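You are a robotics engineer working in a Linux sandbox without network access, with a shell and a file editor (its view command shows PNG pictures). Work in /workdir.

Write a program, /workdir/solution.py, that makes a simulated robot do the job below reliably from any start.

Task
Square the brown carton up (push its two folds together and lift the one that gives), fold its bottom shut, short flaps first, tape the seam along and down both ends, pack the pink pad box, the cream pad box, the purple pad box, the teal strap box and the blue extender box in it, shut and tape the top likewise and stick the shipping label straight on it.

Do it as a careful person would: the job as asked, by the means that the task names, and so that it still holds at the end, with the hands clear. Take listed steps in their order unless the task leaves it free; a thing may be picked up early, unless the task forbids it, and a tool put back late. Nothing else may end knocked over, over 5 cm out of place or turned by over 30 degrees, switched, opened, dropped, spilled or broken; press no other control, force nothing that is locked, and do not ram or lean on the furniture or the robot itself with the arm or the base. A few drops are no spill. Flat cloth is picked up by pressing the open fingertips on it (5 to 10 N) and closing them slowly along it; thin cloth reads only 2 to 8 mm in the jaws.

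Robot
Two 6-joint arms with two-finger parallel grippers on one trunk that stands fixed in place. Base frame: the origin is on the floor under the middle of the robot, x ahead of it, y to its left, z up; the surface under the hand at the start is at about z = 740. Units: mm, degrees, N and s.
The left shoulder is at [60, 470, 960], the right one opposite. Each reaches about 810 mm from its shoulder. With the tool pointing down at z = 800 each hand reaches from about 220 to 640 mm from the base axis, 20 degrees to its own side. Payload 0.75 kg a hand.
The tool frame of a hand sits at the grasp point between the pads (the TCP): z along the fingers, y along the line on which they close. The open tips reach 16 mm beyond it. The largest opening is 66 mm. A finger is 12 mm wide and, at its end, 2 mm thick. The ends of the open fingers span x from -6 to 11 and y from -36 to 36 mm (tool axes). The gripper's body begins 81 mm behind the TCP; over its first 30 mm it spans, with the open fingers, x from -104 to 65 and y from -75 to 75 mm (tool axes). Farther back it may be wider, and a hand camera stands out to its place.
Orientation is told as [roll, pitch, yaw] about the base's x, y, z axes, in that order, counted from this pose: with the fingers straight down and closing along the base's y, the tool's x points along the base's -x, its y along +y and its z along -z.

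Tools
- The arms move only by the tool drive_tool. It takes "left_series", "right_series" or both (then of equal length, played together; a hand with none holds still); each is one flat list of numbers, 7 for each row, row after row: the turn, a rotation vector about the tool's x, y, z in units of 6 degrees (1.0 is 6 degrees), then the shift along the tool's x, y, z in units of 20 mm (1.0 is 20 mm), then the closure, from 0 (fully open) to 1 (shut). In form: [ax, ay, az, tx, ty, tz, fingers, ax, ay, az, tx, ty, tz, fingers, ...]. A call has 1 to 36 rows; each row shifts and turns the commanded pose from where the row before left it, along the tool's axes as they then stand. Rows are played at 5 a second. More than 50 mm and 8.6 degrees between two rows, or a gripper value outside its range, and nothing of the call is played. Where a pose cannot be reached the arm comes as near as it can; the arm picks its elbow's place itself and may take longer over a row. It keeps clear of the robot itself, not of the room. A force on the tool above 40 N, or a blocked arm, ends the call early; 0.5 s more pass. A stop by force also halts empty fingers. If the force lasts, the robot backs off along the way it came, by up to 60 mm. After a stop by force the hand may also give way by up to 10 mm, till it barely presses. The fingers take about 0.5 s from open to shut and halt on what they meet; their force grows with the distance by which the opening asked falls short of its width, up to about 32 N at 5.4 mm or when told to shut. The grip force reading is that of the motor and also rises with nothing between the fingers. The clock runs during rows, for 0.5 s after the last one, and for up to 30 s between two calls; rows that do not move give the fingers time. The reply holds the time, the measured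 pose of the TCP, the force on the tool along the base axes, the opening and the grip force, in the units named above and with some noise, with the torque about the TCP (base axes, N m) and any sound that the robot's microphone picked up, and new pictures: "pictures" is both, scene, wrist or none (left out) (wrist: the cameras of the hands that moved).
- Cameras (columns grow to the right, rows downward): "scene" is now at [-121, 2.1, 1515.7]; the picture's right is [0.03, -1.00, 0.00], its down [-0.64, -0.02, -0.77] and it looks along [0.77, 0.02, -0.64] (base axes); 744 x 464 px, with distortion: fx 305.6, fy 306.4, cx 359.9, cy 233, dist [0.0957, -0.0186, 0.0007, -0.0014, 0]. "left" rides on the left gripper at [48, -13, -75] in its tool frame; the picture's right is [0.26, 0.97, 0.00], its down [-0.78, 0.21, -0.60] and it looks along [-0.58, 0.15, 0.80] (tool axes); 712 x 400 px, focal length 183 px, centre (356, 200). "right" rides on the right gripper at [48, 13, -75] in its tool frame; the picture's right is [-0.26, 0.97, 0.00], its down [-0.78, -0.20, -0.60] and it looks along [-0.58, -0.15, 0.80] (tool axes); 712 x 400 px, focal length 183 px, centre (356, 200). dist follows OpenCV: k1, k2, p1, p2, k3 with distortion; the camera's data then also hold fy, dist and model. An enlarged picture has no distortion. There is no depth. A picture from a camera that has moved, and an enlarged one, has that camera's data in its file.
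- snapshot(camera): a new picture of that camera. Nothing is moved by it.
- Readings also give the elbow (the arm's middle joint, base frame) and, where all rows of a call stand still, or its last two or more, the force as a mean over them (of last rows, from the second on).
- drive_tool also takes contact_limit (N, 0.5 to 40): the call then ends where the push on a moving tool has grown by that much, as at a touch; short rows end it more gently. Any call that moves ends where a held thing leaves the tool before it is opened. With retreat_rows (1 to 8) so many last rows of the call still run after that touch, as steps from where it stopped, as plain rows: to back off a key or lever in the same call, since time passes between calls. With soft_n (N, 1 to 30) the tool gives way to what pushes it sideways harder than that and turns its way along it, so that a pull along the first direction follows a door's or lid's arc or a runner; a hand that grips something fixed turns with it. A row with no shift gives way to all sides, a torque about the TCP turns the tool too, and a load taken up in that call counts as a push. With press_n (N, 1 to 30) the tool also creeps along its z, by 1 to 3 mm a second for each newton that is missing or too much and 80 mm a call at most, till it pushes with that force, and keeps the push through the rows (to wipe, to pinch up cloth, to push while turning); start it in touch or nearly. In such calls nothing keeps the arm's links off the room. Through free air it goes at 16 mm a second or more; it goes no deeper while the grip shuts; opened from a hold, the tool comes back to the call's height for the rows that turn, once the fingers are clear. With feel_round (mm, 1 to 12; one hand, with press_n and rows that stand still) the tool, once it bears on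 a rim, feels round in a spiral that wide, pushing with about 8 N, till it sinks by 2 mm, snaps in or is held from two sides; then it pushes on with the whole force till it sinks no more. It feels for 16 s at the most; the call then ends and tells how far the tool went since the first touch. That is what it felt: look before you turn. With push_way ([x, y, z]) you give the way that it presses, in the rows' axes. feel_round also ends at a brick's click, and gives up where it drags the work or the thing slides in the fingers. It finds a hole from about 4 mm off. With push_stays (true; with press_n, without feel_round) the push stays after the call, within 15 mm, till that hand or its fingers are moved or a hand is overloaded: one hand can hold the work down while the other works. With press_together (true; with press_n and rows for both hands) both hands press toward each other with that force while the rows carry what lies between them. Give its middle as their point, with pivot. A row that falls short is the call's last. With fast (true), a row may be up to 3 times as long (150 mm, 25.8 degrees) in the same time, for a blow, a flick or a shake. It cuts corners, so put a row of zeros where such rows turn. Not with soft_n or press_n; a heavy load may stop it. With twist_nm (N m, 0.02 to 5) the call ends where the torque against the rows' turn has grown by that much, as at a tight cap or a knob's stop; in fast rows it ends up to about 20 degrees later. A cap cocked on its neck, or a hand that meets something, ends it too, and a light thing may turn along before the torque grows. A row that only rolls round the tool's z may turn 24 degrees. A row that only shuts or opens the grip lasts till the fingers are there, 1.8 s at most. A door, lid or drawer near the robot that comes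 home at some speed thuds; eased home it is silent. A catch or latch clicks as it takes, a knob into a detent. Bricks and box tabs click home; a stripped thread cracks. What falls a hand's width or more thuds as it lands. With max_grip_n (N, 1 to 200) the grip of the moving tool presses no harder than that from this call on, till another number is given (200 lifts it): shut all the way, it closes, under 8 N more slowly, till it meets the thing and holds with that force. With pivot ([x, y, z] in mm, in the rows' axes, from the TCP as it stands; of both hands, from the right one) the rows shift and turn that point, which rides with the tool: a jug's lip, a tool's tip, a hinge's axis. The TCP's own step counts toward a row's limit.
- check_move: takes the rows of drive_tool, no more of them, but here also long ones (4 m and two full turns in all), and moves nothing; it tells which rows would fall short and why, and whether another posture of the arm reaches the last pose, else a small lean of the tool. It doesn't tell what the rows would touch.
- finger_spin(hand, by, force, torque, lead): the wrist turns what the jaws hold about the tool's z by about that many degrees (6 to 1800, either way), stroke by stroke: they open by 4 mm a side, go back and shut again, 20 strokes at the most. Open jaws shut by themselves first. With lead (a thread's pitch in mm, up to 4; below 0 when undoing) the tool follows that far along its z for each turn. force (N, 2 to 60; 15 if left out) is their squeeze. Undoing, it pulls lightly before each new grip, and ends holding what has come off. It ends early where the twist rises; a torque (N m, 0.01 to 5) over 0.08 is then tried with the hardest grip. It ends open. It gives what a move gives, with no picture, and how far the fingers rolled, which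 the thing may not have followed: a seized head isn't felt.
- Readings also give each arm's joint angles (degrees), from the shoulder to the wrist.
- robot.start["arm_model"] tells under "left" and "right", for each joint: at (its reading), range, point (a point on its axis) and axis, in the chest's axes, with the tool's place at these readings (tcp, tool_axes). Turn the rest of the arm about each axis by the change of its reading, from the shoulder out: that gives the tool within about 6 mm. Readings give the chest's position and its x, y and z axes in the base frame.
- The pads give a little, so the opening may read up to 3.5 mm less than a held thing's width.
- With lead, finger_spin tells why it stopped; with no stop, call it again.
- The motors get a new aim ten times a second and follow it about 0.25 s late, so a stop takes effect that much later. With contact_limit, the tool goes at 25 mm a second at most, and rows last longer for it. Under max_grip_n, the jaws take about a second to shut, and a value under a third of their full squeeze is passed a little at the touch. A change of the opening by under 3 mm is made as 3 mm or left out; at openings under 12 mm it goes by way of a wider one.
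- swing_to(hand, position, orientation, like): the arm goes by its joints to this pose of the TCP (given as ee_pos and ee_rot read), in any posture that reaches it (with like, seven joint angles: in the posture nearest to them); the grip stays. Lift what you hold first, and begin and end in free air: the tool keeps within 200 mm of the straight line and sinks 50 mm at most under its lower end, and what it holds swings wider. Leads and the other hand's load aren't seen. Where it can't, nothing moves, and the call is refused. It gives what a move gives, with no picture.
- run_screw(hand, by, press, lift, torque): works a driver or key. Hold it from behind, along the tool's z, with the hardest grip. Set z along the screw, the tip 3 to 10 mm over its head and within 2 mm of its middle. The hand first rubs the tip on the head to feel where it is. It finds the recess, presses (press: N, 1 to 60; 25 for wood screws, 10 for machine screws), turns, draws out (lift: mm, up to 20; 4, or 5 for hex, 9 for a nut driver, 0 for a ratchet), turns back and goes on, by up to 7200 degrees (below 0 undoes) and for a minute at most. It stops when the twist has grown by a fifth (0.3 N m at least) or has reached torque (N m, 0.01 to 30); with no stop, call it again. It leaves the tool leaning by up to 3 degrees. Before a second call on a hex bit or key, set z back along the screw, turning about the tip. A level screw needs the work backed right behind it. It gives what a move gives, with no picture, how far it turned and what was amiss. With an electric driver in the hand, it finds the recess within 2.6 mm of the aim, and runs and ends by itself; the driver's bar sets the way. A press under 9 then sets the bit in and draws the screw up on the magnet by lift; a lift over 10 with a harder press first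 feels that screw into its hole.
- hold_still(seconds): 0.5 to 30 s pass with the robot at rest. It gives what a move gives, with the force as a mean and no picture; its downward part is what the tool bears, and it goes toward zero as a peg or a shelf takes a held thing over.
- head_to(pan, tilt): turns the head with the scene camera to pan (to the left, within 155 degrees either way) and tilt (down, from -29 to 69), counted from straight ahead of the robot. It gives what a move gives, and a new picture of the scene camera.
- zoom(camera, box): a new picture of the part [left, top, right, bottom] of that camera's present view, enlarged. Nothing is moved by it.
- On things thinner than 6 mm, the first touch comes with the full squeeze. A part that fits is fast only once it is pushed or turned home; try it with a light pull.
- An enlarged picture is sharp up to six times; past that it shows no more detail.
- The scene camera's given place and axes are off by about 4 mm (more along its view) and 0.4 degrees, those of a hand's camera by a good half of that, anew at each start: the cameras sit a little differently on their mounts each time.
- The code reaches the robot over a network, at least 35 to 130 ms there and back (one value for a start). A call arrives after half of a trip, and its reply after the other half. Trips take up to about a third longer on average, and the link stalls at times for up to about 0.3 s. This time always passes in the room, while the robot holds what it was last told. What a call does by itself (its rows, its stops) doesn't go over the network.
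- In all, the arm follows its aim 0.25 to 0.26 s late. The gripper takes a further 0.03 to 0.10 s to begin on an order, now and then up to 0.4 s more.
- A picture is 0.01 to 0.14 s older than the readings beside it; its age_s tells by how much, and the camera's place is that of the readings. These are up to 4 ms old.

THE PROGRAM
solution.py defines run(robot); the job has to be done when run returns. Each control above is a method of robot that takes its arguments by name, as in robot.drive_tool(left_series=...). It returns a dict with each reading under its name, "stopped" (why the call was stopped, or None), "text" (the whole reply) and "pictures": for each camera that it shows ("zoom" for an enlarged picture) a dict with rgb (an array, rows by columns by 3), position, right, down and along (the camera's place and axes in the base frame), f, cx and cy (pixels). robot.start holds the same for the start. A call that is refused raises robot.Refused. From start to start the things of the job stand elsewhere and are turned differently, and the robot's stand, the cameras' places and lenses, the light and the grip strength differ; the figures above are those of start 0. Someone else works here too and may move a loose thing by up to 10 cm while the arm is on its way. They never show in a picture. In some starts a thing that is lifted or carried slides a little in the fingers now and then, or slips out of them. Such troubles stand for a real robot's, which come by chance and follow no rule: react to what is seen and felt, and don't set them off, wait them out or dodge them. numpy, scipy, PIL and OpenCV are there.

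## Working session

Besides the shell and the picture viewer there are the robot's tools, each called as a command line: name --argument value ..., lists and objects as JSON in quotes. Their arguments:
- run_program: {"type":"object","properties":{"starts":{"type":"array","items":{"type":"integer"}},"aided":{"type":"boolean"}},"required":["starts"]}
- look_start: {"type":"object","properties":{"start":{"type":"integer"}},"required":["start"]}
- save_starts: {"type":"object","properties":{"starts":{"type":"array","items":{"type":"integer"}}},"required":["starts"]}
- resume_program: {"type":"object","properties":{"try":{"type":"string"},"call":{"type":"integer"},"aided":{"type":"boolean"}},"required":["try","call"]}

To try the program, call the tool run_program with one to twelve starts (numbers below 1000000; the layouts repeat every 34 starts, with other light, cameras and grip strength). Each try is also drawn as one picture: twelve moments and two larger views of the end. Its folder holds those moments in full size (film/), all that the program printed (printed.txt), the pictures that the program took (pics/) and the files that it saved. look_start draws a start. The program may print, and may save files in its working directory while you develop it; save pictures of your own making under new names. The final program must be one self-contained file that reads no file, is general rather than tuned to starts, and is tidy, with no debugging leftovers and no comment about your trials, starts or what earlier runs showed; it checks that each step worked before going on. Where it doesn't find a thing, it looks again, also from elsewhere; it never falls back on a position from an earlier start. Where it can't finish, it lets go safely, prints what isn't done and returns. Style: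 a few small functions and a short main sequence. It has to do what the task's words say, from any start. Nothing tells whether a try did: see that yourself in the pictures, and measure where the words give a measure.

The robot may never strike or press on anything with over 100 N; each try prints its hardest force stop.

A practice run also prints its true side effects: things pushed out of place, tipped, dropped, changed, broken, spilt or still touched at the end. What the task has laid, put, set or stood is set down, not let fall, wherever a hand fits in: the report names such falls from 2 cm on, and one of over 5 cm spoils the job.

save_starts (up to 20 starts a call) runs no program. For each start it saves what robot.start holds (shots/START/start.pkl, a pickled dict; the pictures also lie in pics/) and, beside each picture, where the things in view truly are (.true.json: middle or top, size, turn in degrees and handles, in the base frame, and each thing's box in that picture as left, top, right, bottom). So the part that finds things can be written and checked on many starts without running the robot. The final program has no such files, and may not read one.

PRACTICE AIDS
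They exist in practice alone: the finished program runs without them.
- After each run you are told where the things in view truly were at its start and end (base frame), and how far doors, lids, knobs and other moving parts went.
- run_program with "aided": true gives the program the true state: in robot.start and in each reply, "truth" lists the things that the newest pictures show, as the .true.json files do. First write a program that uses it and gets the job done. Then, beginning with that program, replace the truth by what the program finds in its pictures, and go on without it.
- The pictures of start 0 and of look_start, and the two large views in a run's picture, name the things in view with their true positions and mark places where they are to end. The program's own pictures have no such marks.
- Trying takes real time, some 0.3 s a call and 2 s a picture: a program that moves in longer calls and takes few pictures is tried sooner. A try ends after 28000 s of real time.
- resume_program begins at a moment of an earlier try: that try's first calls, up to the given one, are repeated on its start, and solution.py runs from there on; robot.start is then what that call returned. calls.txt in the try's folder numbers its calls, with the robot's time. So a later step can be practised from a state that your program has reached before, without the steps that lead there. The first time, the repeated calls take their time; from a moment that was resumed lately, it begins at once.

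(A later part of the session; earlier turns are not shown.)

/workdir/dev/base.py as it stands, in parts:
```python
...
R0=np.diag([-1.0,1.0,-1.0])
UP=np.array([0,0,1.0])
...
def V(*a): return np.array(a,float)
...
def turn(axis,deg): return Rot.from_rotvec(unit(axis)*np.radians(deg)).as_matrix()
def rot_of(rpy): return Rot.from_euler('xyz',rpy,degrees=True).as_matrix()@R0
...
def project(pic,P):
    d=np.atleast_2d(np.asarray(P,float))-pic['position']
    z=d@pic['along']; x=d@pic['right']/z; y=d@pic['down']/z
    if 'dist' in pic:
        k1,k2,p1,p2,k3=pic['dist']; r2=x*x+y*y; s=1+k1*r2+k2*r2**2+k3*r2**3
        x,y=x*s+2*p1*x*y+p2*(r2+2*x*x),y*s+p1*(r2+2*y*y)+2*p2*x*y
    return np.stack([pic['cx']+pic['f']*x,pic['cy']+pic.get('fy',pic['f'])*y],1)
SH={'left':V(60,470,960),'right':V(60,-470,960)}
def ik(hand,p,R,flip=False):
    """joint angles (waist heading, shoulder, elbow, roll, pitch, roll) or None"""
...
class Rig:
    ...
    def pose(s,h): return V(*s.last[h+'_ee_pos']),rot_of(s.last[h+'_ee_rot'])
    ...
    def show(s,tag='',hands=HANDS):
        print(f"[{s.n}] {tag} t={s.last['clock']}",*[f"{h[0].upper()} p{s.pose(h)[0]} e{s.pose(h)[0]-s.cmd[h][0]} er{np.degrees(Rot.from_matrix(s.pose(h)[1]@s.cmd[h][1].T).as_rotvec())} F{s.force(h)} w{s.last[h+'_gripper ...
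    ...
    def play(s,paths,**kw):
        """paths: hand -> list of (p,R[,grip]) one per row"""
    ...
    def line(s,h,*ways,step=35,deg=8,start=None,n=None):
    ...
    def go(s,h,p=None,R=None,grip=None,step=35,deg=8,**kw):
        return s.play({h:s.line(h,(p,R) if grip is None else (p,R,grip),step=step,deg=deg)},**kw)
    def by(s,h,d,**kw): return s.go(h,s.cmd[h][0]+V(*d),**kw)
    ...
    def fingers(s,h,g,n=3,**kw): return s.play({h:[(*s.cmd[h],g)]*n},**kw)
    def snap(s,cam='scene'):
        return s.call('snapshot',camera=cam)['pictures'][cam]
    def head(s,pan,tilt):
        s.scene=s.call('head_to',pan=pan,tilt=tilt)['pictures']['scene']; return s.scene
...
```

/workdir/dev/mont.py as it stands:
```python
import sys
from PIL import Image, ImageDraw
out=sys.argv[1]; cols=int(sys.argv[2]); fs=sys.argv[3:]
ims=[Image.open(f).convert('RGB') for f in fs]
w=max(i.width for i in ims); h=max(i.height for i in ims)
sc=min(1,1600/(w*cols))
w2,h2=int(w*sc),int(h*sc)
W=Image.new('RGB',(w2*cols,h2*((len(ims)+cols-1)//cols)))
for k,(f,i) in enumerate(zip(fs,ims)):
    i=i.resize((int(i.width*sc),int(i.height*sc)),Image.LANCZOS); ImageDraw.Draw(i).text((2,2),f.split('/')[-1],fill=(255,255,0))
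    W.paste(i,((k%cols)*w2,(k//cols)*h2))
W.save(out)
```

run_program --starts '[6]'

```text
start 6: the program ran to its end; ended at 13 s after 10 calls; force stops 0; side effects: none; picture: runs/007_start6/film.png
truly, at the start (base frame, mm): brown carton middle [420.0, -65.0, 742.0], turned -90.0 degrees; pink pad box middle [493.0, 284.0, 767.0], turned 3.0 degrees; brown carton inside top [375.0, -65.0, 828.0], turned -90.0 degrees; cream pad box middle [348.0, 282.0, 767.0], turned -2.0 degrees; purple pad box middle [538.0, 198.0, 767.0], turned 1.0 degrees; teal strap box middle [415.0, 197.0, 764.0], turned 4.0 degrees; blue extender box middle [303.0, 196.0, 764.0], turned -3.0 degrees; shipping label middle [654.0, -275.0, 815.0], turned -90.0 degrees; goods board middle [423.0, 240.0, 744.0], turned -89.0 degrees; brown carton left bottom flap middle [330.0, -30.0, 749.0], turned to 0.0 degrees (shut 90.0, open 0.0); brown carton front bottom flap middle [326.0, -65.0, 742.0], turned to 0.0 degrees (shut 90.0, open 0.0); brown carton left wall middle [420.0, -30.0, 749.0], turned to 2.0 degrees (shut 90.0, open 0.0); brown carton back bottom flap middle [326.0, -235.0, 752.0], turned to 0.0 degrees (shut 90.0, open 0.0); brown carton back wall middle [420.0, -235.0, 752.0], turned to 178.0 degrees (shut 90.0, open 0.0); brown carton left top flap middle [510.0, -30.0, 749.0], turned to 0.0 degrees (shut 90.0, open 0.0); brown carton front top flap middle [514.0, -65.0, 742.0], turned to 0.0 degrees (shut 90.0, open 0.0)
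truly, at the end (base frame, mm): brown carton middle [420.0, -65.0, 742.0], turned -90.0 degrees; pink pad box middle [493.0, 284.0, 767.0], turned 3.0 degrees; brown carton inside top [375.0, -65.0, 828.0], turned -90.0 degrees; cream pad box middle [348.0, 282.0, 767.0], turned -2.0 degrees; purple pad box middle [538.0, 198.0, 767.0], turned 1.0 degrees; teal strap box middle [415.0, 197.0, 764.0], turned 4.0 degrees; blue extender box middle [303.0, 196.0, 764.0], turned -3.0 degrees; shipping label middle [654.0, -275.0, 815.0], turned -90.0 degrees; brown carton left top flap middle [510.0, -30.0, 749.0], turned to 0.0 degrees (shut 90.0, open 0.0); brown carton front top flap middle [514.0, -65.0, 742.0], turned to 0.0 degrees (shut 90.0, open 0.0); brown carton left wall middle [420.0, -30.0, 749.0], turned to 2.0 degrees (shut 90.0, open 0.0); brown carton left bottom flap middle [330.0, -30.0, 749.0], turned to 0.0 degrees (shut 90.0, open 0.0); brown carton back top flap middle [514.0, -235.0, 752.0], turned to 0.0 degrees (shut 90.0, open 0.0); brown carton front bottom flap middle [326.0, -65.0, 742.0], turned to 0.0 degrees (shut 90.0, open 0.0); brown carton back wall middle [420.0, -235.0, 752.0], turned to 178.0 degrees (shut 90.0, open 0.0); brown carton back bottom flap middle [326.0, -235.0, 752.0], turned to 0.0 degrees (shut 90.0, open 0.0)
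truly, parts that move: brown carton left bottom flap turns from 90 (shut) to 0 (open) degrees: 0 at the start, 0 to 0 on the way, 0 at the end; brown carton front bottom flap turns from 90 (shut) to 0 (open) degrees: 0 at the start, 0 to 0 on the way, 0 at the end; brown carton left wall turns from 90 (shut) to 0 (open) degrees: 2 at the start, 2 to 2 on the way, 2 at the end; brown carton back bottom flap turns from 90 (shut) to 0 (open) degrees: 0 at the start, 0 to 0 on the way, 0 at the end; brown carton back wall turns from 90 (shut) to 0 (open) degrees: 178 at the start, 178 to 178 on the way, 178 at the end; brown carton left top flap turns from 90 (shut) to 0 (open) degrees: 0 at the start, 0 to 0 on the way, 0 at the end; brown carton front top flap turns from 90 (shut) to 0 (open) degrees: 0 at the start, 0 to 0 on the way, 0 at the end; brown carton back top flap turns from 90 (shut) to 0 (open) degrees: 0 at the start, 0 to 0 on the way, 0 at the end
[3] pose t=6.7 L p[ 478.6  -69.9 1006.1] e[ -3.2   0.1 -12.4] er[ 1.1  1.  -0.3] F[-17.2  12.9   2.5] w66.0
[6] pose t=9.9 L p[ 480.4  -70.  1006.9] e[ -1.4  -0.  -11.6] er[ 1.1  0.8 -0.2] F[-17.6  13.    1.7] w66.0
```

```bash
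cd /workdir; d=$(ls -d runs/* | tail -1); ls $d; python3 dev/mont.py view/a.png 2 $d/grip*.png
```

```text
calls.txt
film
film.png
grip00.png
grip10.png
grip11.png
pics
printed.txt
solution.py
```

View /workdir/view/a.png

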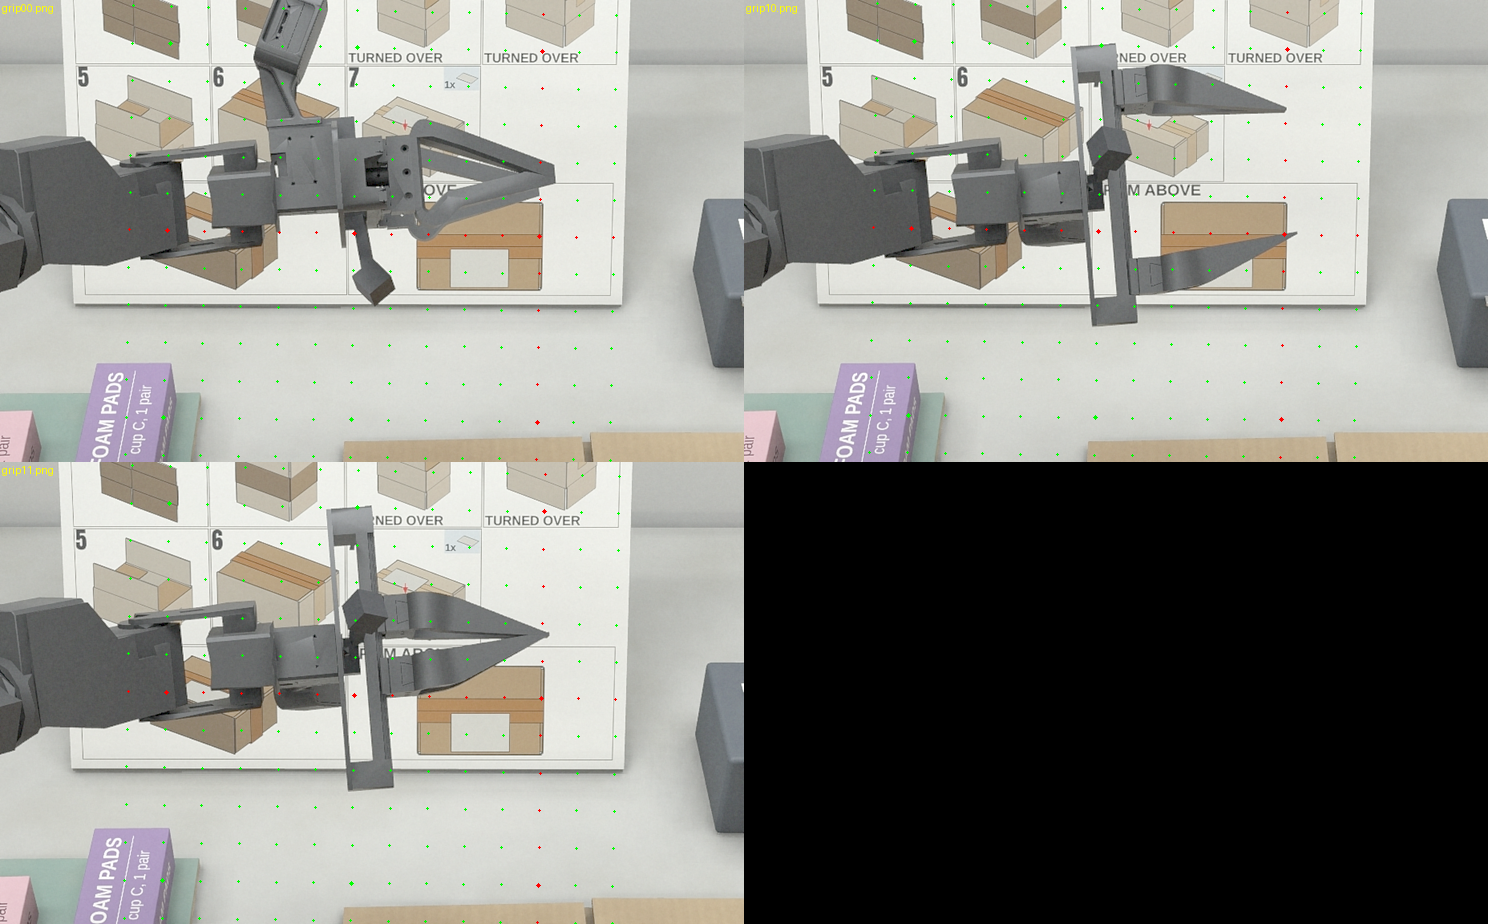

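```bash
cd /workdir
cat > dev/e3.py <<'EOF'
import pickle
def run(robot):
    g=Rig(robot); rng=np.random.default_rng(0)
    g.go('right',(200,-450,1050)); g.head(0,40)
    b=g.truth['teal strap box']; P=V(*b['centre']); R=turn(UP,b['yaw'])@R0
    g.go('left',P+110*UP,R); g.go('left',P+50*UP,step=15); g.show('above',['left'])
    g.snap('left')
    g.go('left',P+2*UP,step=15); g.show('at',['left']); g.fingers('left',1); g.show('grip',['left'])
    g.by('left',(0,0,150)); print(g.truth['teal strap box']); g.snap('left'); print(g.truth['teal strap box'],g.pose('left'))
    data=[]
    def rec():
        r=g.last; b=g.truth['teal strap box']
        data.append(dict(q=r['left_joint angles'],p=r['left_ee_pos'],rpy=r['left_ee_rot'],F=r['left_force'],T=r['left_torque'],cmd=g.cmd['left'],box=b,seen='teal strap box' in g.seen))
    rec()
    while len(data)<90:
        p=V(rng.uniform(250,560),rng.uniform(-120,380),rng.uniform(900,1080))
        a=rng.uniform(-110,40); t=rng.uniform(0,85) if len(data)%3 else rng.uniform(0,15)
        z=np.cos(np.radians(t))*-UP+np.sin(np.radians(t))*V(np.cos(np.radians(a)),np.sin(np.radians(a)),0)
        R=turn(np.cross(-UP,z),t)@turn(UP,a+rng.uniform(-100,100))@R0
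        q=ik('left',p,R)
        if q is None or q[2]<25 or q[2]>150 or q[4]>118 or q[4]<20 or abs(q[3])>120: continue
        path=g.line('left',(p,R),step=45,deg=8.4)
        qs=[ik('left',*w) for w in path]
        if any(x is None or x[4]<15 or x[4]>122 or abs(x[5])>165 or abs(x[3])>150 for x in qs): continue
        g.play({'left':path+[path[-1]]*2}); rec()
    pickle.dump((data,robot.start['arm_model']),open('data.pkl','wb'))
    print(data[-1])
EOF
cat dev/base.py dev/e3.py > solution.py
```

```text
(no output)
```

run_program --starts '[6]' --aided true

```text
start 6: the program ran to its end; ended at 294 s after 98 calls; force stops 0; side effects: order straps is still touched; picture: runs/008_start6/film.png
truly, at the start (base frame, mm): brown carton middle [420.0, -65.0, 742.0], turned -90.0 degrees; pink pad box middle [493.0, 284.0, 767.0], turned 3.0 degrees; brown carton inside top [375.0, -65.0, 828.0], turned -90.0 degrees; cream pad box middle [348.0, 282.0, 767.0], turned -2.0 degrees; purple pad box middle [538.0, 198.0, 767.0], turned 1.0 degrees; teal strap box middle [415.0, 197.0, 764.0], turned 4.0 degrees; blue extender box middle [303.0, 196.0, 764.0], turned -3.0 degrees; shipping label middle [654.0, -275.0, 815.0], turned -90.0 degrees; goods board middle [423.0, 240.0, 744.0], turned -89.0 degrees; brown carton left bottom flap middle [330.0, -30.0, 749.0], turned to 0.0 degrees (shut 90.0, open 0.0); brown carton front bottom flap middle [326.0, -65.0, 742.0], turned to 0.0 degrees (shut 90.0, open 0.0); brown carton left wall middle [420.0, -30.0, 749.0], turned to 2.0 degrees (shut 90.0, open 0.0); brown carton back bottom flap middle [326.0, -235.0, 752.0], turned to 0.0 degrees (shut 90.0, open 0.0); brown carton back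 wall middle [420.0, -235.0, 752.0], turned to 178.0 degrees (shut 90.0, open 0.0); brown carton left top flap middle [510.0, -30.0, 749.0], turned to 0.0 degrees (shut 90.0, open 0.0); brown carton front top flap middle [514.0, -65.0, 742.0], turned to 0.0 degrees (shut 90.0, open 0.0)
truly, at the end (base frame, mm): brown carton middle [420.0, -65.0, 742.0], turned -90.0 degrees; pink pad box middle [493.0, 284.0, 767.0], turned 3.0 degrees; brown carton inside top [375.0, -65.0, 828.0], turned -90.0 degrees; cream pad box middle [348.0, 282.0, 767.0], turned -2.0 degrees; purple pad box middle [538.0, 198.0, 767.0], turned 1.0 degrees; teal strap box middle [303.0, 262.0, 899.0], turned 32.0 degrees; blue extender box middle [303.0, 196.0, 764.0], turned -3.0 degrees; shipping label middle [654.0, -275.0, 815.0], turned -90.0 degrees; goods board middle [423.0, 240.0, 744.0], turned -89.0 degrees; brown carton left bottom flap middle [330.0, -30.0, 749.0], turned to 0.0 degrees (shut 90.0, open 0.0); brown carton left wall middle [420.0, -30.0, 749.0], turned to 2.0 degrees (shut 90.0, open 0.0); brown carton front bottom flap middle [326.0, -65.0, 742.0], turned to 0.0 degrees (shut 90.0, open 0.0); red tape gun middle [440.0, -455.0, 769.0], turned 10.0 degrees; brown carton back bottom flap middle [326.0, -235.0, 752.0], turned to 0.0 degrees (shut 90.0, open 0.0); brown carton left top flap middle [510.0, -30.0, 749.0], turned to 0.0 degrees (shut 90.0, open 0.0); pink sleep shorts middle [639.0, 460.0, 772.0], its own corners (two of the hem, then the upper outer ends) [[679.0, 509.0, 741.0], [569.0, 489.0, 741.0], [552.0, 512.0, 765.0], [682.0, 552.0, 745.0]], the middle of its top edge [554.0, 469.0, 785.0], 19% lying open
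truly, parts that move: brown carton left bottom flap turns from 90 (shut) to 0 (open) degrees: 0 at the start, 0 to 0 on the way, 0 at the end; brown carton front bottom flap turns from 90 (shut) to 0 (open) degrees: 0 at the start, 0 to 0 on the way, 0 at the end; brown carton left wall turns from 90 (shut) to 0 (open) degrees: 2 at the start, 2 to 2 on the way, 2 at the end; brown carton back bottom flap turns from 90 (shut) to 0 (open) degrees: 0 at the start, 0 to 0 on the way, 0 at the end; brown carton back wall turns from 90 (shut) to 0 (open) degrees: 178 at the start, 178 to 178 on the way, 178 at the end; brown carton left top flap turns from 90 (shut) to 0 (open) degrees: 0 at the start, 0 to 0 on the way, 0 at the end; brown carton front top flap turns from 90 (shut) to 0 (open) degrees: 0 at the start, 0 to 0 on the way, 0 at the end; brown carton back top flap turns from 90 (shut) to 0 (open) degrees: 0 at the start, 0 to 0 on the way, 0 at the end
[4] above t=7.1 L p[418.2 194.5 820.3] e[ 3.2 -2.5  6.3] er[-0.6 -0.8 -0.1] F[ 4.  -2.9  5.2] w66.0
[6] at t=8.6 L p[418.7 194.2 771.8] e[ 3.7 -2.8  5.8] er[-0.5 -0.7 -0. ] F[ 1.4 -1.4  4.4] w66.0
[7] grip t=9.9 L p[418.5 194.2 771.2] e[ 3.5 -2.8  5.2] er[-0.6 -0.7 -0.1] F[ 0.9 -1.   6.5] w44.9
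{'name': 'teal strap box', 'centre': [408.0, 197.0, 896.0], 'size': [75.0, 45.0, 32.0], 'yaw': 3.0, 'tilt': 2, 'foot_top_z': [878.0, 913.0]}
{'name': 'teal strap box', 'centre': [408.0, 197.0, 896.0], 'size': [75.0, 45.0, 32.0], 'yaw': 3.0, 'tilt': 2, 'foot_top_z': [878.0, 914.0]} (array([413.3, 198.9, 902.5]), array([[-1. , -0.1, -0. ],
       [-0.1,  1. ,  0. ],
       [ 0. ,  0. , -1. ]]))
{'q': [41.7, -8.5, 0.0, 131.9, -6.1, 40.2, 73.4], 'p': [309.3, 266.3, 909.0], 'rpy': [-14.2, -9.5, 28.8], 'F': [2.3, -1.6, 6.7], 'T': [0.19, 0.29, 0.05], 'cmd': (array([305.9, 266.5, 902.8]), array([[-0.9, -0.4,  0.3],
       [-0.5,  0.9, -0.1],
       [-0.2, -0.2, -1. ]])), 'box': {'name': 'teal strap box', 'centre': [303.0, 262.0, 899.0], 'size': [75.0, 45.0, 32.0], 'yaw': 32.0, 'tilt': 15, 'foot_top_z': [875.0, 922.0]}, 'seen': True}
```

```bash
cd /workdir; cat > dev/fitkin.py <<'EOF'
import sys,pickle; sys.path.insert(0,'dev')
from base import *
from scipy.optimize import least_squares
data,am=pickle.load(open(sys.argv[1],'rb')); hand=sys.argv[2] if len(sys.argv)>2 else 'left'
sg=-1 if hand=='left' else 1
Q=np.array([[sg*d['q'][0],d['q'][1],d['q'][3],sg*d['q'][4],d['q'][5],sg*d['q'][6]] for d in data])
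B=np.array([d['box']['centre'] for d in data]); P=np.array([d['p'] for d in data]); Rs=np.array([rot_of(d['rpy']) for d in data])
def fk(q):
    R=turn(UP,q[0]); pts=[SH[hand]]; ax=[UP,R[:,1]]; pts.append(SH[hand])
    R=R@turn([0,1,0],q[1]); e=SH[hand]+R@V(60,0,300); pts.append(e); ax.append(R[:,1])
    R=R@turn([0,1,0],q[2]); w=e+R@V(0,0,300); pts+=[w,w,w]; ax.append(R[:,2])
    R=R@turn(UP,q[3]); ax.append(R[:,1]); R=R@turn([0,1,0],q[4]); ax.append(R[:,2]); R=R@turn(UP,q[5])
    return w+200*R[:,2],R,pts,ax
def tau(q):
    p,R,pts,ax=fk(q); e,w=pts[2],pts[3]; s=pts[0]
    M=[(0.8,s+(e-s)*.7,2),(0.32,e+(w-e)*.35,3),(0.41,e+(w-e)*.85,4),(0.12,w+R[:,2]*45,5),(0.75,w+R[:,2]*100-R[:,0]*20,6)]
    return np.array([sum(np.cross((c-pts[j])/1000,V(0,0,-9.81*m))@ax[j] for m,c,k in M if j<k) for j in range(6)])
print('fk err',np.abs([fk(q)[0]-p for q,p in zip(Q,P)]).max(0), np.max([np.degrees(Rot.from_matrix(fk(q)[1]@R.T).magnitude()) for q,R in zip(Q,Rs)]))
T=np.array([tau(q) for q in Q]); D=np.sign(np.diff(Q,axis=0,prepend=Q[:1])); print('tau',T.min(0),T.max(0))
def model(x,use):
    dq=x[3:9]+use[0]*x[9:15]*T+use[1]*x[15:21]*np.tanh(T/0.05)+use[2]*x[21:27]*D
    out=[]
    for q,d,p,R in zip(Q,dq,P,Rs):
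        p1,R1=fk(q+d)[:2]; p0=fk(q)[0]; out.append(p+p1-p0+R1@x[:3]+use[3]*x[27:30])
    return np.array(out)
np.set_printoptions(precision=2)
for use in ((0,0,0,0),(1,0,0,0),(1,1,0,0),(1,1,1,0),(1,1,1,1)):
    r=least_squares(lambda x:np.r_[(model(x,use)-B).ravel(),x[3:]*0.1],np.zeros(30))
    e=model(r.x,use)-B; print(use,'rms',e.std(0),'max',np.abs(e).max(0)); print('  off',r.x[:3],'dq',r.x[3:9],'\n  sag',r.x[9:15],'play',r.x[15:21],'dir',r.x[21:27],r.x[27:])
e=B-P-Rs@r.x[:3]; print('raw',e.mean(0),e.std(0),np.abs(e).max(0))
E=np.array([p-d['cmd'][0] for p,d in zip(P,data)]); print('track',E.mean(0),E.std(0))
EOF
python3 dev/fitkin.py runs/008_start6/data.pkl
```

```text
fk err [0.9 0.9 1.2] 0.1886669127705257
tau [ 0.   1.6  1.9 -0.7 -0.7 -0.1] [ 0.  10.   4.6  0.7  0.6  0.1]
(0, 0, 0, 0) rms [1.68 1.33 1.03] max [3.58 4.77 2.88]
  off [5.06 0.05 8.36] dq [ 1.97 -0.41  0.55 -5.24 -0.15  0.01] 
  sag [0. 0. 0. 0. 0. 0.] play [0. 0. 0. 0. 0. 0.] dir [0. 0. 0. 0. 0. 0.] [0. 0. 0.]
(1, 0, 0, 0) rms [1.62 1.36 1.05] max [3.33 4.94 2.63]
  off [4.93 0.02 8.16] dq [ 1.97 -0.12  0.58 -5.24  0.02  0.  ] 
  sag [-0.   -0.02 -0.04  0.19  0.2   3.95] play [0. 0. 0. 0. 0. 0.] dir [0. 0. 0. 0. 0. 0.] [0. 0. 0.]
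(1, 1, 0, 0) rms [1.61 1.36 1.04] max [3.34 4.7  2.55]
  off [4.59 0.   8.11] dq [ 1.97 -0.06  0.28 -5.26  0.02 -0.01] 
  sag [-0.   -0.02 -0.03  0.    0.19  3.61] play [-0.   -0.06  0.28  0.17  0.05  3.94] dir [0. 0. 0. 0. 0. 0.] [0. 0. 0.]
(1, 1, 1, 0) rms [1.46 1.3  0.93] max [3.12 3.81 2.59]
  off [ 4.85 -0.11  8.33] dq [ 2.02 -0.12  0.45 -5.31 -0.07  0.  ] 
  sag [-0.   -0.02 -0.09 -0.11  0.3   2.64] play [-0.   -0.12  0.45  0.17 -0.05  4.38] dir [ 0.11 -0.03 -0.09  0.13  0.07 -0.09] [0. 0. 0.]
(1, 1, 1, 1) rms [0.98 1.01 0.83] max [2.71 3.13 2.28]
  off [ 4.93 -0.07 10.06] dq [ 1.68 -0.01  0.01 -5.42 -0.53 -0.  ] 
  sag [-0.   -0.03  0.03 -0.27  0.37  0.45] play [-0.   -0.01  0.01  0.14 -0.08  5.11] dir [ 0.02 -0.01 -0.05  0.05  0.02 -0.52] [-1.13  4.89  0.3 ]
raw [-0.68  4.31  0.29] [5.34 7.69 7.23] [21.43 29.3  17.51]
track [ 0.67  0.08 -2.16] [2.2  2.3  5.73]
```

```bash
cd /workdir
python3 -c "
import json,pickle
import numpy as np
S=set()
for s in range(34):
    d=pickle.load(open(f'shots/{s}/start.pkl','rb')); p=d['pictures']
    if s<34: print(s,p['scene']['rgb'].shape[:2],p['scene']['f'],p['scene'].get('dist',[0,0])[:2],p['scene']['position'],d['head pan, tilt'],p['left']['f'],p['right']['f'],p['left']['rgb'].shape[:2],'dist' in p['left'],d['arm_model']['left']['point'][1])
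    for c in p:
        for t in json.load(open(f'shots/{s}/pics/000_{c}.true.json'))['things']:
            if 'size' in t: S.add((t['name'],tuple(t['size']),tuple(t.get('foot_top_z',[]))))
for x in sorted(S): print(x)
"
```

```text
0 (464, 744) 305.6 [ 0.0957 -0.0186] [-121.     2.1 1515.7] [1.4, 39.9] 182.7 182.7 (400, 712) False [60.0, 470.0, 0.0]
1 (464, 744) 264.9 [ 0.0957 -0.0186] [-123.5    2.5 1510.6] [1.8, 43.3] 182.7 182.7 (400, 712) False [60.0, 470.0, 0.0]
2 (464, 744) 302.3 [ 0.0957 -0.0186] [-126.9   -6.  1505.2] [-4.3, 47.1] 182.7 182.7 (400, 712) False [60.0, 470.0, 0.0]
3 (464, 744) 264.8 [ 0.0957 -0.0186] [-127.4   -9.  1504.6] [-6.5, 47.5] 182.7 182.7 (400, 712) False [60.0, 470.0, 0.0]
4 (464, 744) 331.2 [ 0.0957 -0.0186] [-123.1    9.4 1512.5] [6.4, 42.1] 182.7 182.7 (400, 712) False [60.0, 470.0, 0.0]
5 (464, 744) 374.7 [ 0.0957 -0.0186] [-135.6    9.6 1493.8] [7.7, 55.7] 182.7 182.7 (400, 712) False [60.0, 470.0, 0.0]
6 (464, 744) 330.2 [ 0.0957 -0.0186] [-124.9   15.8 1510.9] [10.9, 43.1] 182.7 182.7 (400, 712) False [60.0, 470.0, 0.0]
7 (464, 744) 348.4 [ 0.0957 -0.0186] [-121.2    4.9 1515.5] [3.3, 40.1] 182.7 182.7 (400, 712) False [60.0, 470.0, 0.0]
8 (464, 744) 302.4 [ 0.0957 -0.0186] [-122.3   13.5 1515.2] [9.1, 40.2] 182.7 182.7 (400, 712) False [60.0, 470.0, 0.0]
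9 (464, 744) 370.5 [ 0.0957 -0.0186] [-139.7   18.7 1491.2] [15.5, 57.8] 182.7 182.7 (400, 712) False [60.0, 470.0, 0.0]
10 (464, 744) 292.5 [ 0.0957 -0.0186] [-135.4   14.4 1494.9] [11.4, 54.8] 182.7 182.7 (400, 712) False [60.0, 470.0, 0.0]
11 (464, 744) 310.3 [ 0.0957 -0.0186] [-121.9   11.5 1515.4] [7.7, 40.1] 182.7 182.7 (400, 712) False [60.0, 470.0, 0.0]
12 (464, 744) 282.3 [ 0.0957 -0.0186] [-122.1   16.7 1516.8] [11.2, 39.1] 182.7 182.7 (400, 712) False [60.0, 470.0, 0.0]
13 (464, 744) 362.9 [ 0.0957 -0.0186] [-130.3   -1.8 1499.7] [-1.3, 51.1] 182.7 182.7 (400, 712) False [60.0, 470.0, 0.0]
14 (464, 744) 364.3 [ 0.0957 -0.0186] [-134.5   19.1 1497.2] [14.7, 53.0] 182.7 182.7 (400, 712) False [60.0, 470.0, 0.0]
15 (464, 744) 332.9 [ 0.0957 -0.0186] [-127.8   -5.1 1503.5] [-3.7, 48.3] 182.7 182.7 (400, 712) False [60.0, 470.0, 0.0]
16 (464, 744) 286.4 [ 0.0957 -0.0186] [-132.9   24.8 1501.7] [18.5, 49.7] 182.7 182.7 (400, 712) False [60.0, 470.0, 0.0]
17 (464, 744) 353.4 [ 0.0957 -0.0186] [-128.4   -8.5 1503.1] [-6.2, 48.6] 182.7 182.7 (400, 712) False [60.0, 470.0, 0.0]
18 (464, 744) 292.5 [ 0.0957 -0.0186] [-130.3  -11.8 1500.8] [-8.8, 50.3] 182.7 182.7 (400, 712) False [60.0, 470.0, 0.0]
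19 (464, 744) 362.8 [ 0.0957 -0.0186] [-136.1   -2.9 1492.5] [-2.3, 56.7] 182.7 182.7 (400, 712) False [60.0, 470.0, 0.0]
20 (464, 744) 347.9 [ 0.0957 -0.0186] [-134.1   20.7 1498.3] [15.8, 52.1] 182.7 182.7 (400, 712) False [60.0, 470.0, 0.0]
21 (464, 744) 354.0 [ 0.0957 -0.0186] [-140.4  -26.5 1493.3] [-21.7, 56.1] 182.7 182.7 (400, 712) False [60.0, 470.0, 0.0]
22 (464, 744) 336.3 [ 0.0957 -0.0186] [-124.6  -10.2 1509.6] [-7.1, 44.0] 182.7 182.7 (400, 712) False [60.0, 470.0, 0.0]
23 (464, 744) 333.7 [ 0.0957 -0.0186] [-122.9    9.5 1512.7] [6.4, 41.9] 182.7 182.7 (400, 712) False [60.0, 470.0, 0.0]
24 (464, 744) 346.4 [ 0.0957 -0.0186] [-129.1   -5.  1501.6] [-3.7, 49.7] 182.7 182.7 (400, 712) False [60.0, 470.0, 0.0]
25 (464, 744) 274.3 [ 0.0957 -0.0186] [-135.5   21.1 1496.8] [16.4, 53.3] 182.7 182.7 (400, 712) False [60.0, 470.0, 0.0]
26 (464, 744) 345.1 [ 0.0957 -0.0186] [-131.1  -12.  1499.9] [-9.0, 50.9] 182.7 182.7 (400, 712) False [60.0, 470.0, 0.0]
27 (464, 744) 329.3 [ 0.0957 -0.0186] [-132.8    8.9 1496.9] [6.9, 53.2] 182.7 182.7 (400, 712) False [60.0, 470.0, 0.0]
28 (464, 744) 302.9 [ 0.0957 -0.0186] [-147.2   26.6 1486.7] [23.9, 61.6] 182.7 182.7 (400, 712) False [60.0, 470.0, 0.0]
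29 (464, 744) 262.7 [ 0.0957 -0.0186] [-132.2   -6.7 1497.5] [-5.1, 52.8] 182.7 182.7 (400, 712) False [60.0, 470.0, 0.0]
30 (464, 744) 286.6 [ 0.0957 -0.0186] [-132.9   -1.5 1496.1] [-1.2, 53.8] 182.7 182.7 (400, 712) False [60.0, 470.0, 0.0]
31 (464, 744) 298.4 [ 0.0957 -0.0186] [-129.3   -5.4 1501.3] [-3.9, 49.9] 182.7 182.7 (400, 712) False [60.0, 470.0, 0.0]
32 (464, 744) 288.8 [ 0.0957 -0.0186] [-129.4  -27.7 1508.5] [-19.6, 44.8] 182.7 182.7 (400, 712) False [60.0, 470.0, 0.0]
33 (464, 744) 280.7 [ 0.0957 -0.0186] [-133.3    6.1 1496. ] [4.7, 53.9] 182.7 182.7 (400, 712) False [60.0, 470.0, 0.0]
('blue extender box', (75.0, 45.0, 32.0), (748.0, 780.0))
('brown carton', (240.0, 101.0, 4.0), (740.0, 743.0))
('brown carton inside', (228.0, 158.0), ())
('cream pad box', (105.0, 52.0, 38.0), (748.0, 786.0))
('goods board', (170.0, 350.0, 8.0), (740.0, 748.0))
('label feeder', (120.0, 118.0, 75.0), (740.0, 815.0))
('pink pad box', (105.0, 52.0, 38.0), (748.0, 786.0))
('purple pad box', (105.0, 52.0, 38.0), (748.0, 786.0))
('red tape gun', (307.0, 125.0, 58.0), (740.0, 798.0))
('shipping label', (76.0, 114.0, 0.0), (814.0, 816.0))
('teal strap box', (75.0, 45.0, 32.0), (748.0, 780.0))
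```

```bash
cd /workdir; cat > dev/util.py <<'EOF'
import sys,json,glob,pickle; sys.path.insert(0,'/workdir/dev')
import numpy as np, cv2
def load(path):
    d=json.load(open(path[:-4]+'.json')); d={k:(np.array(v,float) if isinstance(v,list) else v) for k,v in d.items()}
    d['rgb']=cv2.imread(path)[:,:,::-1].copy(); return d
def save(name,rgb): cv2.imwrite(name,np.ascontiguousarray(rgb[:,:,::-1]))
def last(): return sorted(glob.glob('/workdir/runs/*'))[-1]
def ortho(pic,o,u,v,ur,vr,s=2):
    from base import project
    U,W=np.meshgrid(np.arange(ur[0],ur[1],1/s),np.arange(vr[1],vr[0],-1/s))
    q=project(pic,np.asarray(o)+U.reshape(-1,1)*np.asarray(u)+W.reshape(-1,1)*np.asarray(v)).astype(np.float32)
    im=cv2.remap(pic['rgb'],q[:,0].reshape(U.shape),q[:,1].reshape(U.shape),cv2.INTER_CUBIC)
    for a in range(int(np.ceil(ur[0]/10))*10,ur[1],10):
        for b in range(int(np.ceil(vr[0]/10))*10,vr[1],10):
            cv2.circle(im,(int((a-ur[0])*s),int((vr[1]-b)*s)),2 if a%50==0 and b%50==0 else 0,(255,0,0) if a==0 or b==0 else (0,0,255),-1)
    return im
EOF
python3 - <<'EOF'
import sys; sys.path.insert(0,'/workdir/dev')
from util import *
p=load('runs/006_start6/pics/007_zoom.png')
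im=ortho(p,(420,55,754),(0,-1,0),(1,0,0),(-30,440),(-160,160),3); save('view/a.png',im)
EOF
```

```text
(no output)
```

View /workdir/view/a.png

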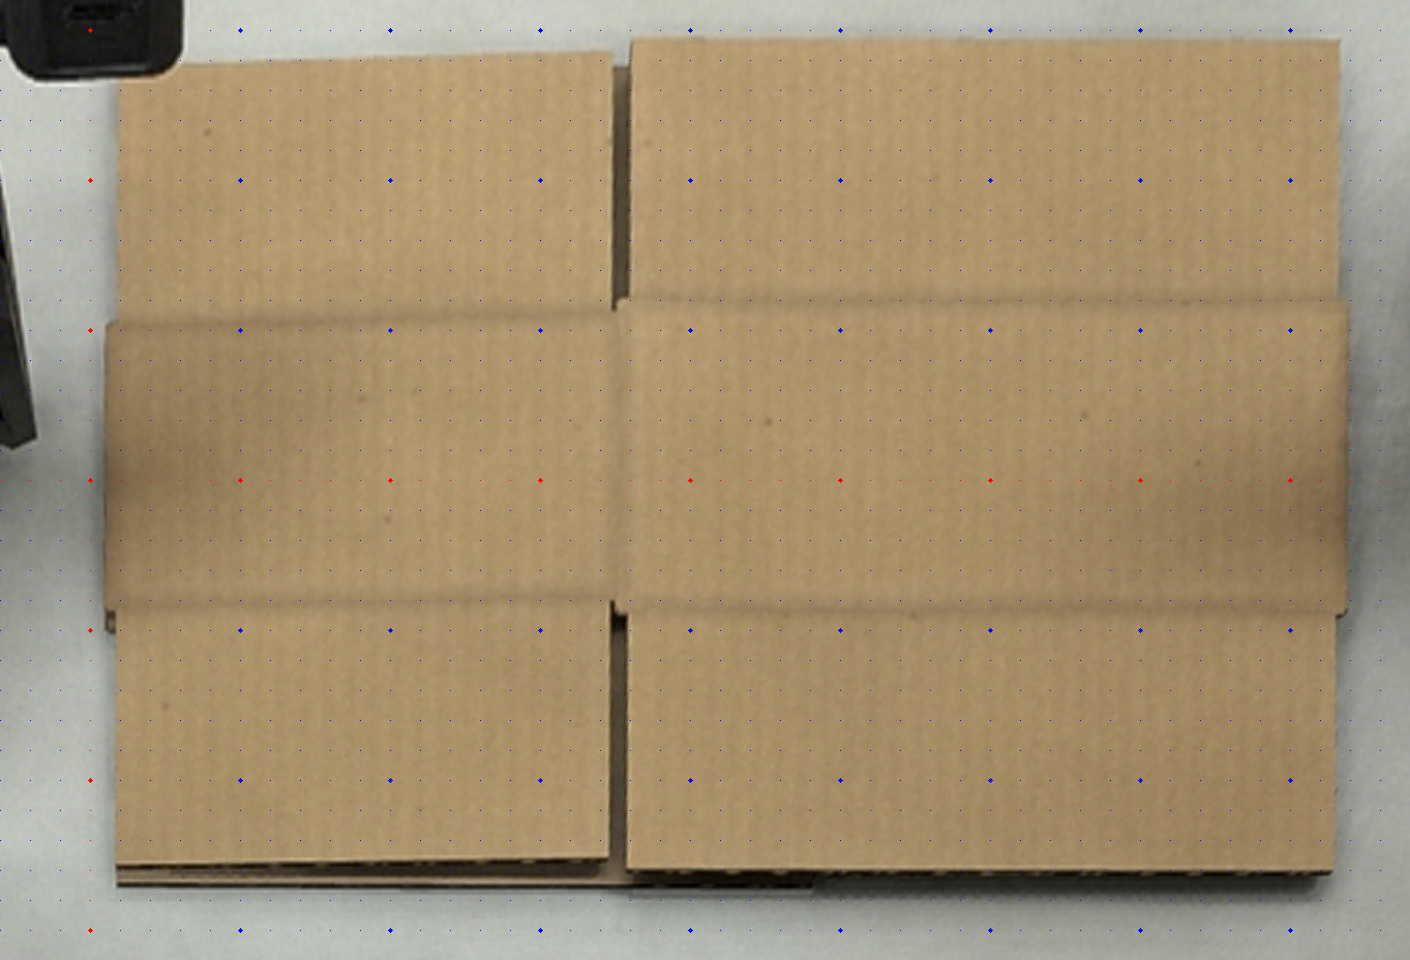

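```bash
cd /workdir; cat > /tmp/t.py <<'EOF'
import sys
sys.argv=['x','runs/008_start6/data.pkl']
src=open('dev/fitkin.py').read().split("def model")[0]; exec(src)
C=np.array([ik('left',*d['cmd']) for d in data]); E=Q-C
D=[]
for i in range(len(data)):
    p0,Ra=data[max(i-1,0)]['cmd']; p1,Rb=data[i]['cmd']; rv=Rot.from_matrix(Ra.T@Rb).as_rotvec()
    D.append(C[i]-ik('left',p0+(p1-p0)*.8,Ra@Rot.from_rotvec(rv*.8).as_matrix()))
D=np.array(D); np.set_printoptions(precision=2)
for j in range(6):
    A=np.c_[np.ones(len(E)),np.tanh(D[:,j]/.3),T[:,j]][1:]; x=np.linalg.lstsq(A,E[1:,j],rcond=None)[0]
    print(j,x,'std',E[1:,j].std().round(2),(E[1:,j]-A@x).std().round(2),'range',E[1:,j].min().round(2),E[1:,j].max().round(2))
for i in range(1,14): print(E[i],np.sign(D[i]),data[i]['F'])
EOF
python3 /tmp/t.py
```

```text
fk err [0.9 0.9 1.2] 0.1886669127705257
tau [ 0.   1.6  1.9 -0.7 -0.7 -0.1] [ 0.  10.   4.6  0.7  0.6  0.1]
0 [ 0.21 -0.08  0.  ] std 0.3 0.29 range -0.66 1.22
1 [-0.12 -0.9   0.12] std 0.94 0.55 range -1.19 2.76
2 [-0.73 -0.42  0.11] std 0.76 0.63 range -3.05 1.52
3 [-0.34 -0.11 -0.05] std 0.44 0.43 range -1.73 0.88
4 [ 0.14 -0.24  0.45] std 0.5 0.43 range -0.91 1.7
5 [ 0.49 -0.25 -0.2 ] std 0.55 0.49 range -1.03 2.17
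[ 0.17 -0.32  0.57  0.64 -0.18  0.04] [-1.  1. -1. -1.  1.  1.] [-17.1, 11.1, 2.2]
[ 0.19  1.34 -0.67 -0.17 -0.09  0.31] [-1. -1.  1.  1.  1. -1.] [9.2, -12.0, -5.2]
[-0.14 -0.51 -0.04  0.56  0.77 -0.28] [ 1.  1. -1. -1. -1.  1.] [-11.5, 12.4, -1.9]
[-0.08  0.75 -1.44 -0.16  0.17  0.47] [ 1.  1. -1.  1.  1. -1.] [-7.6, 15.5, -2.8]
[-0.11  1.64 -0.62  0.2   0.5  -0.2 ] [ 1.  1.  1. -1. -1.  1.] [7.7, -14.3, -2.3]
[ 0.19  1.11  0.45 -0.25 -0.12 -0.02] [ 1. -1. -1. -1.  1.  1.] [-0.8, -0.3, -9.9]
[ 0.17  0.16 -0.27 -0.31 -0.02  0.42] [-1.  1. -1.  1.  1. -1.] [-17.2, 24.1, -7.4]
[-0.24  2.66 -1.31  0.46  0.94 -0.39] [-1. -1.  1. -1. -1.  1.] [10.5, -21.7, -1.1]
[-0.66  1.03 -0.33 -0.34 -0.61 -0.36] [ 1. -1.  1. -1.  1.  1.] [11.5, -6.5, 0.4]
[ 0.02  0.96 -0.17 -0.85  0.33  0.72] [ 1. -1.  1. -1. -1.  1.] [12.1, 1.0, 0.4]
[ 0.31 -0.35  0.9  -0.69 -0.28  0.21] [-1.  1. -1.  1.  1. -1.] [-14.6, 10.8, -5.1]
[-0.03  1.34 -0.57 -0.28 -0.16  0.33] [ 1. -1.  1. -1.  1. -1.] [14.1, -9.1, 2.4]
[-0.54  0.57 -0.35  0.07  0.48 -0.52] [-1. -1.  1.  1. -1.  1.] [3.6, -9.1, 5.2]
```

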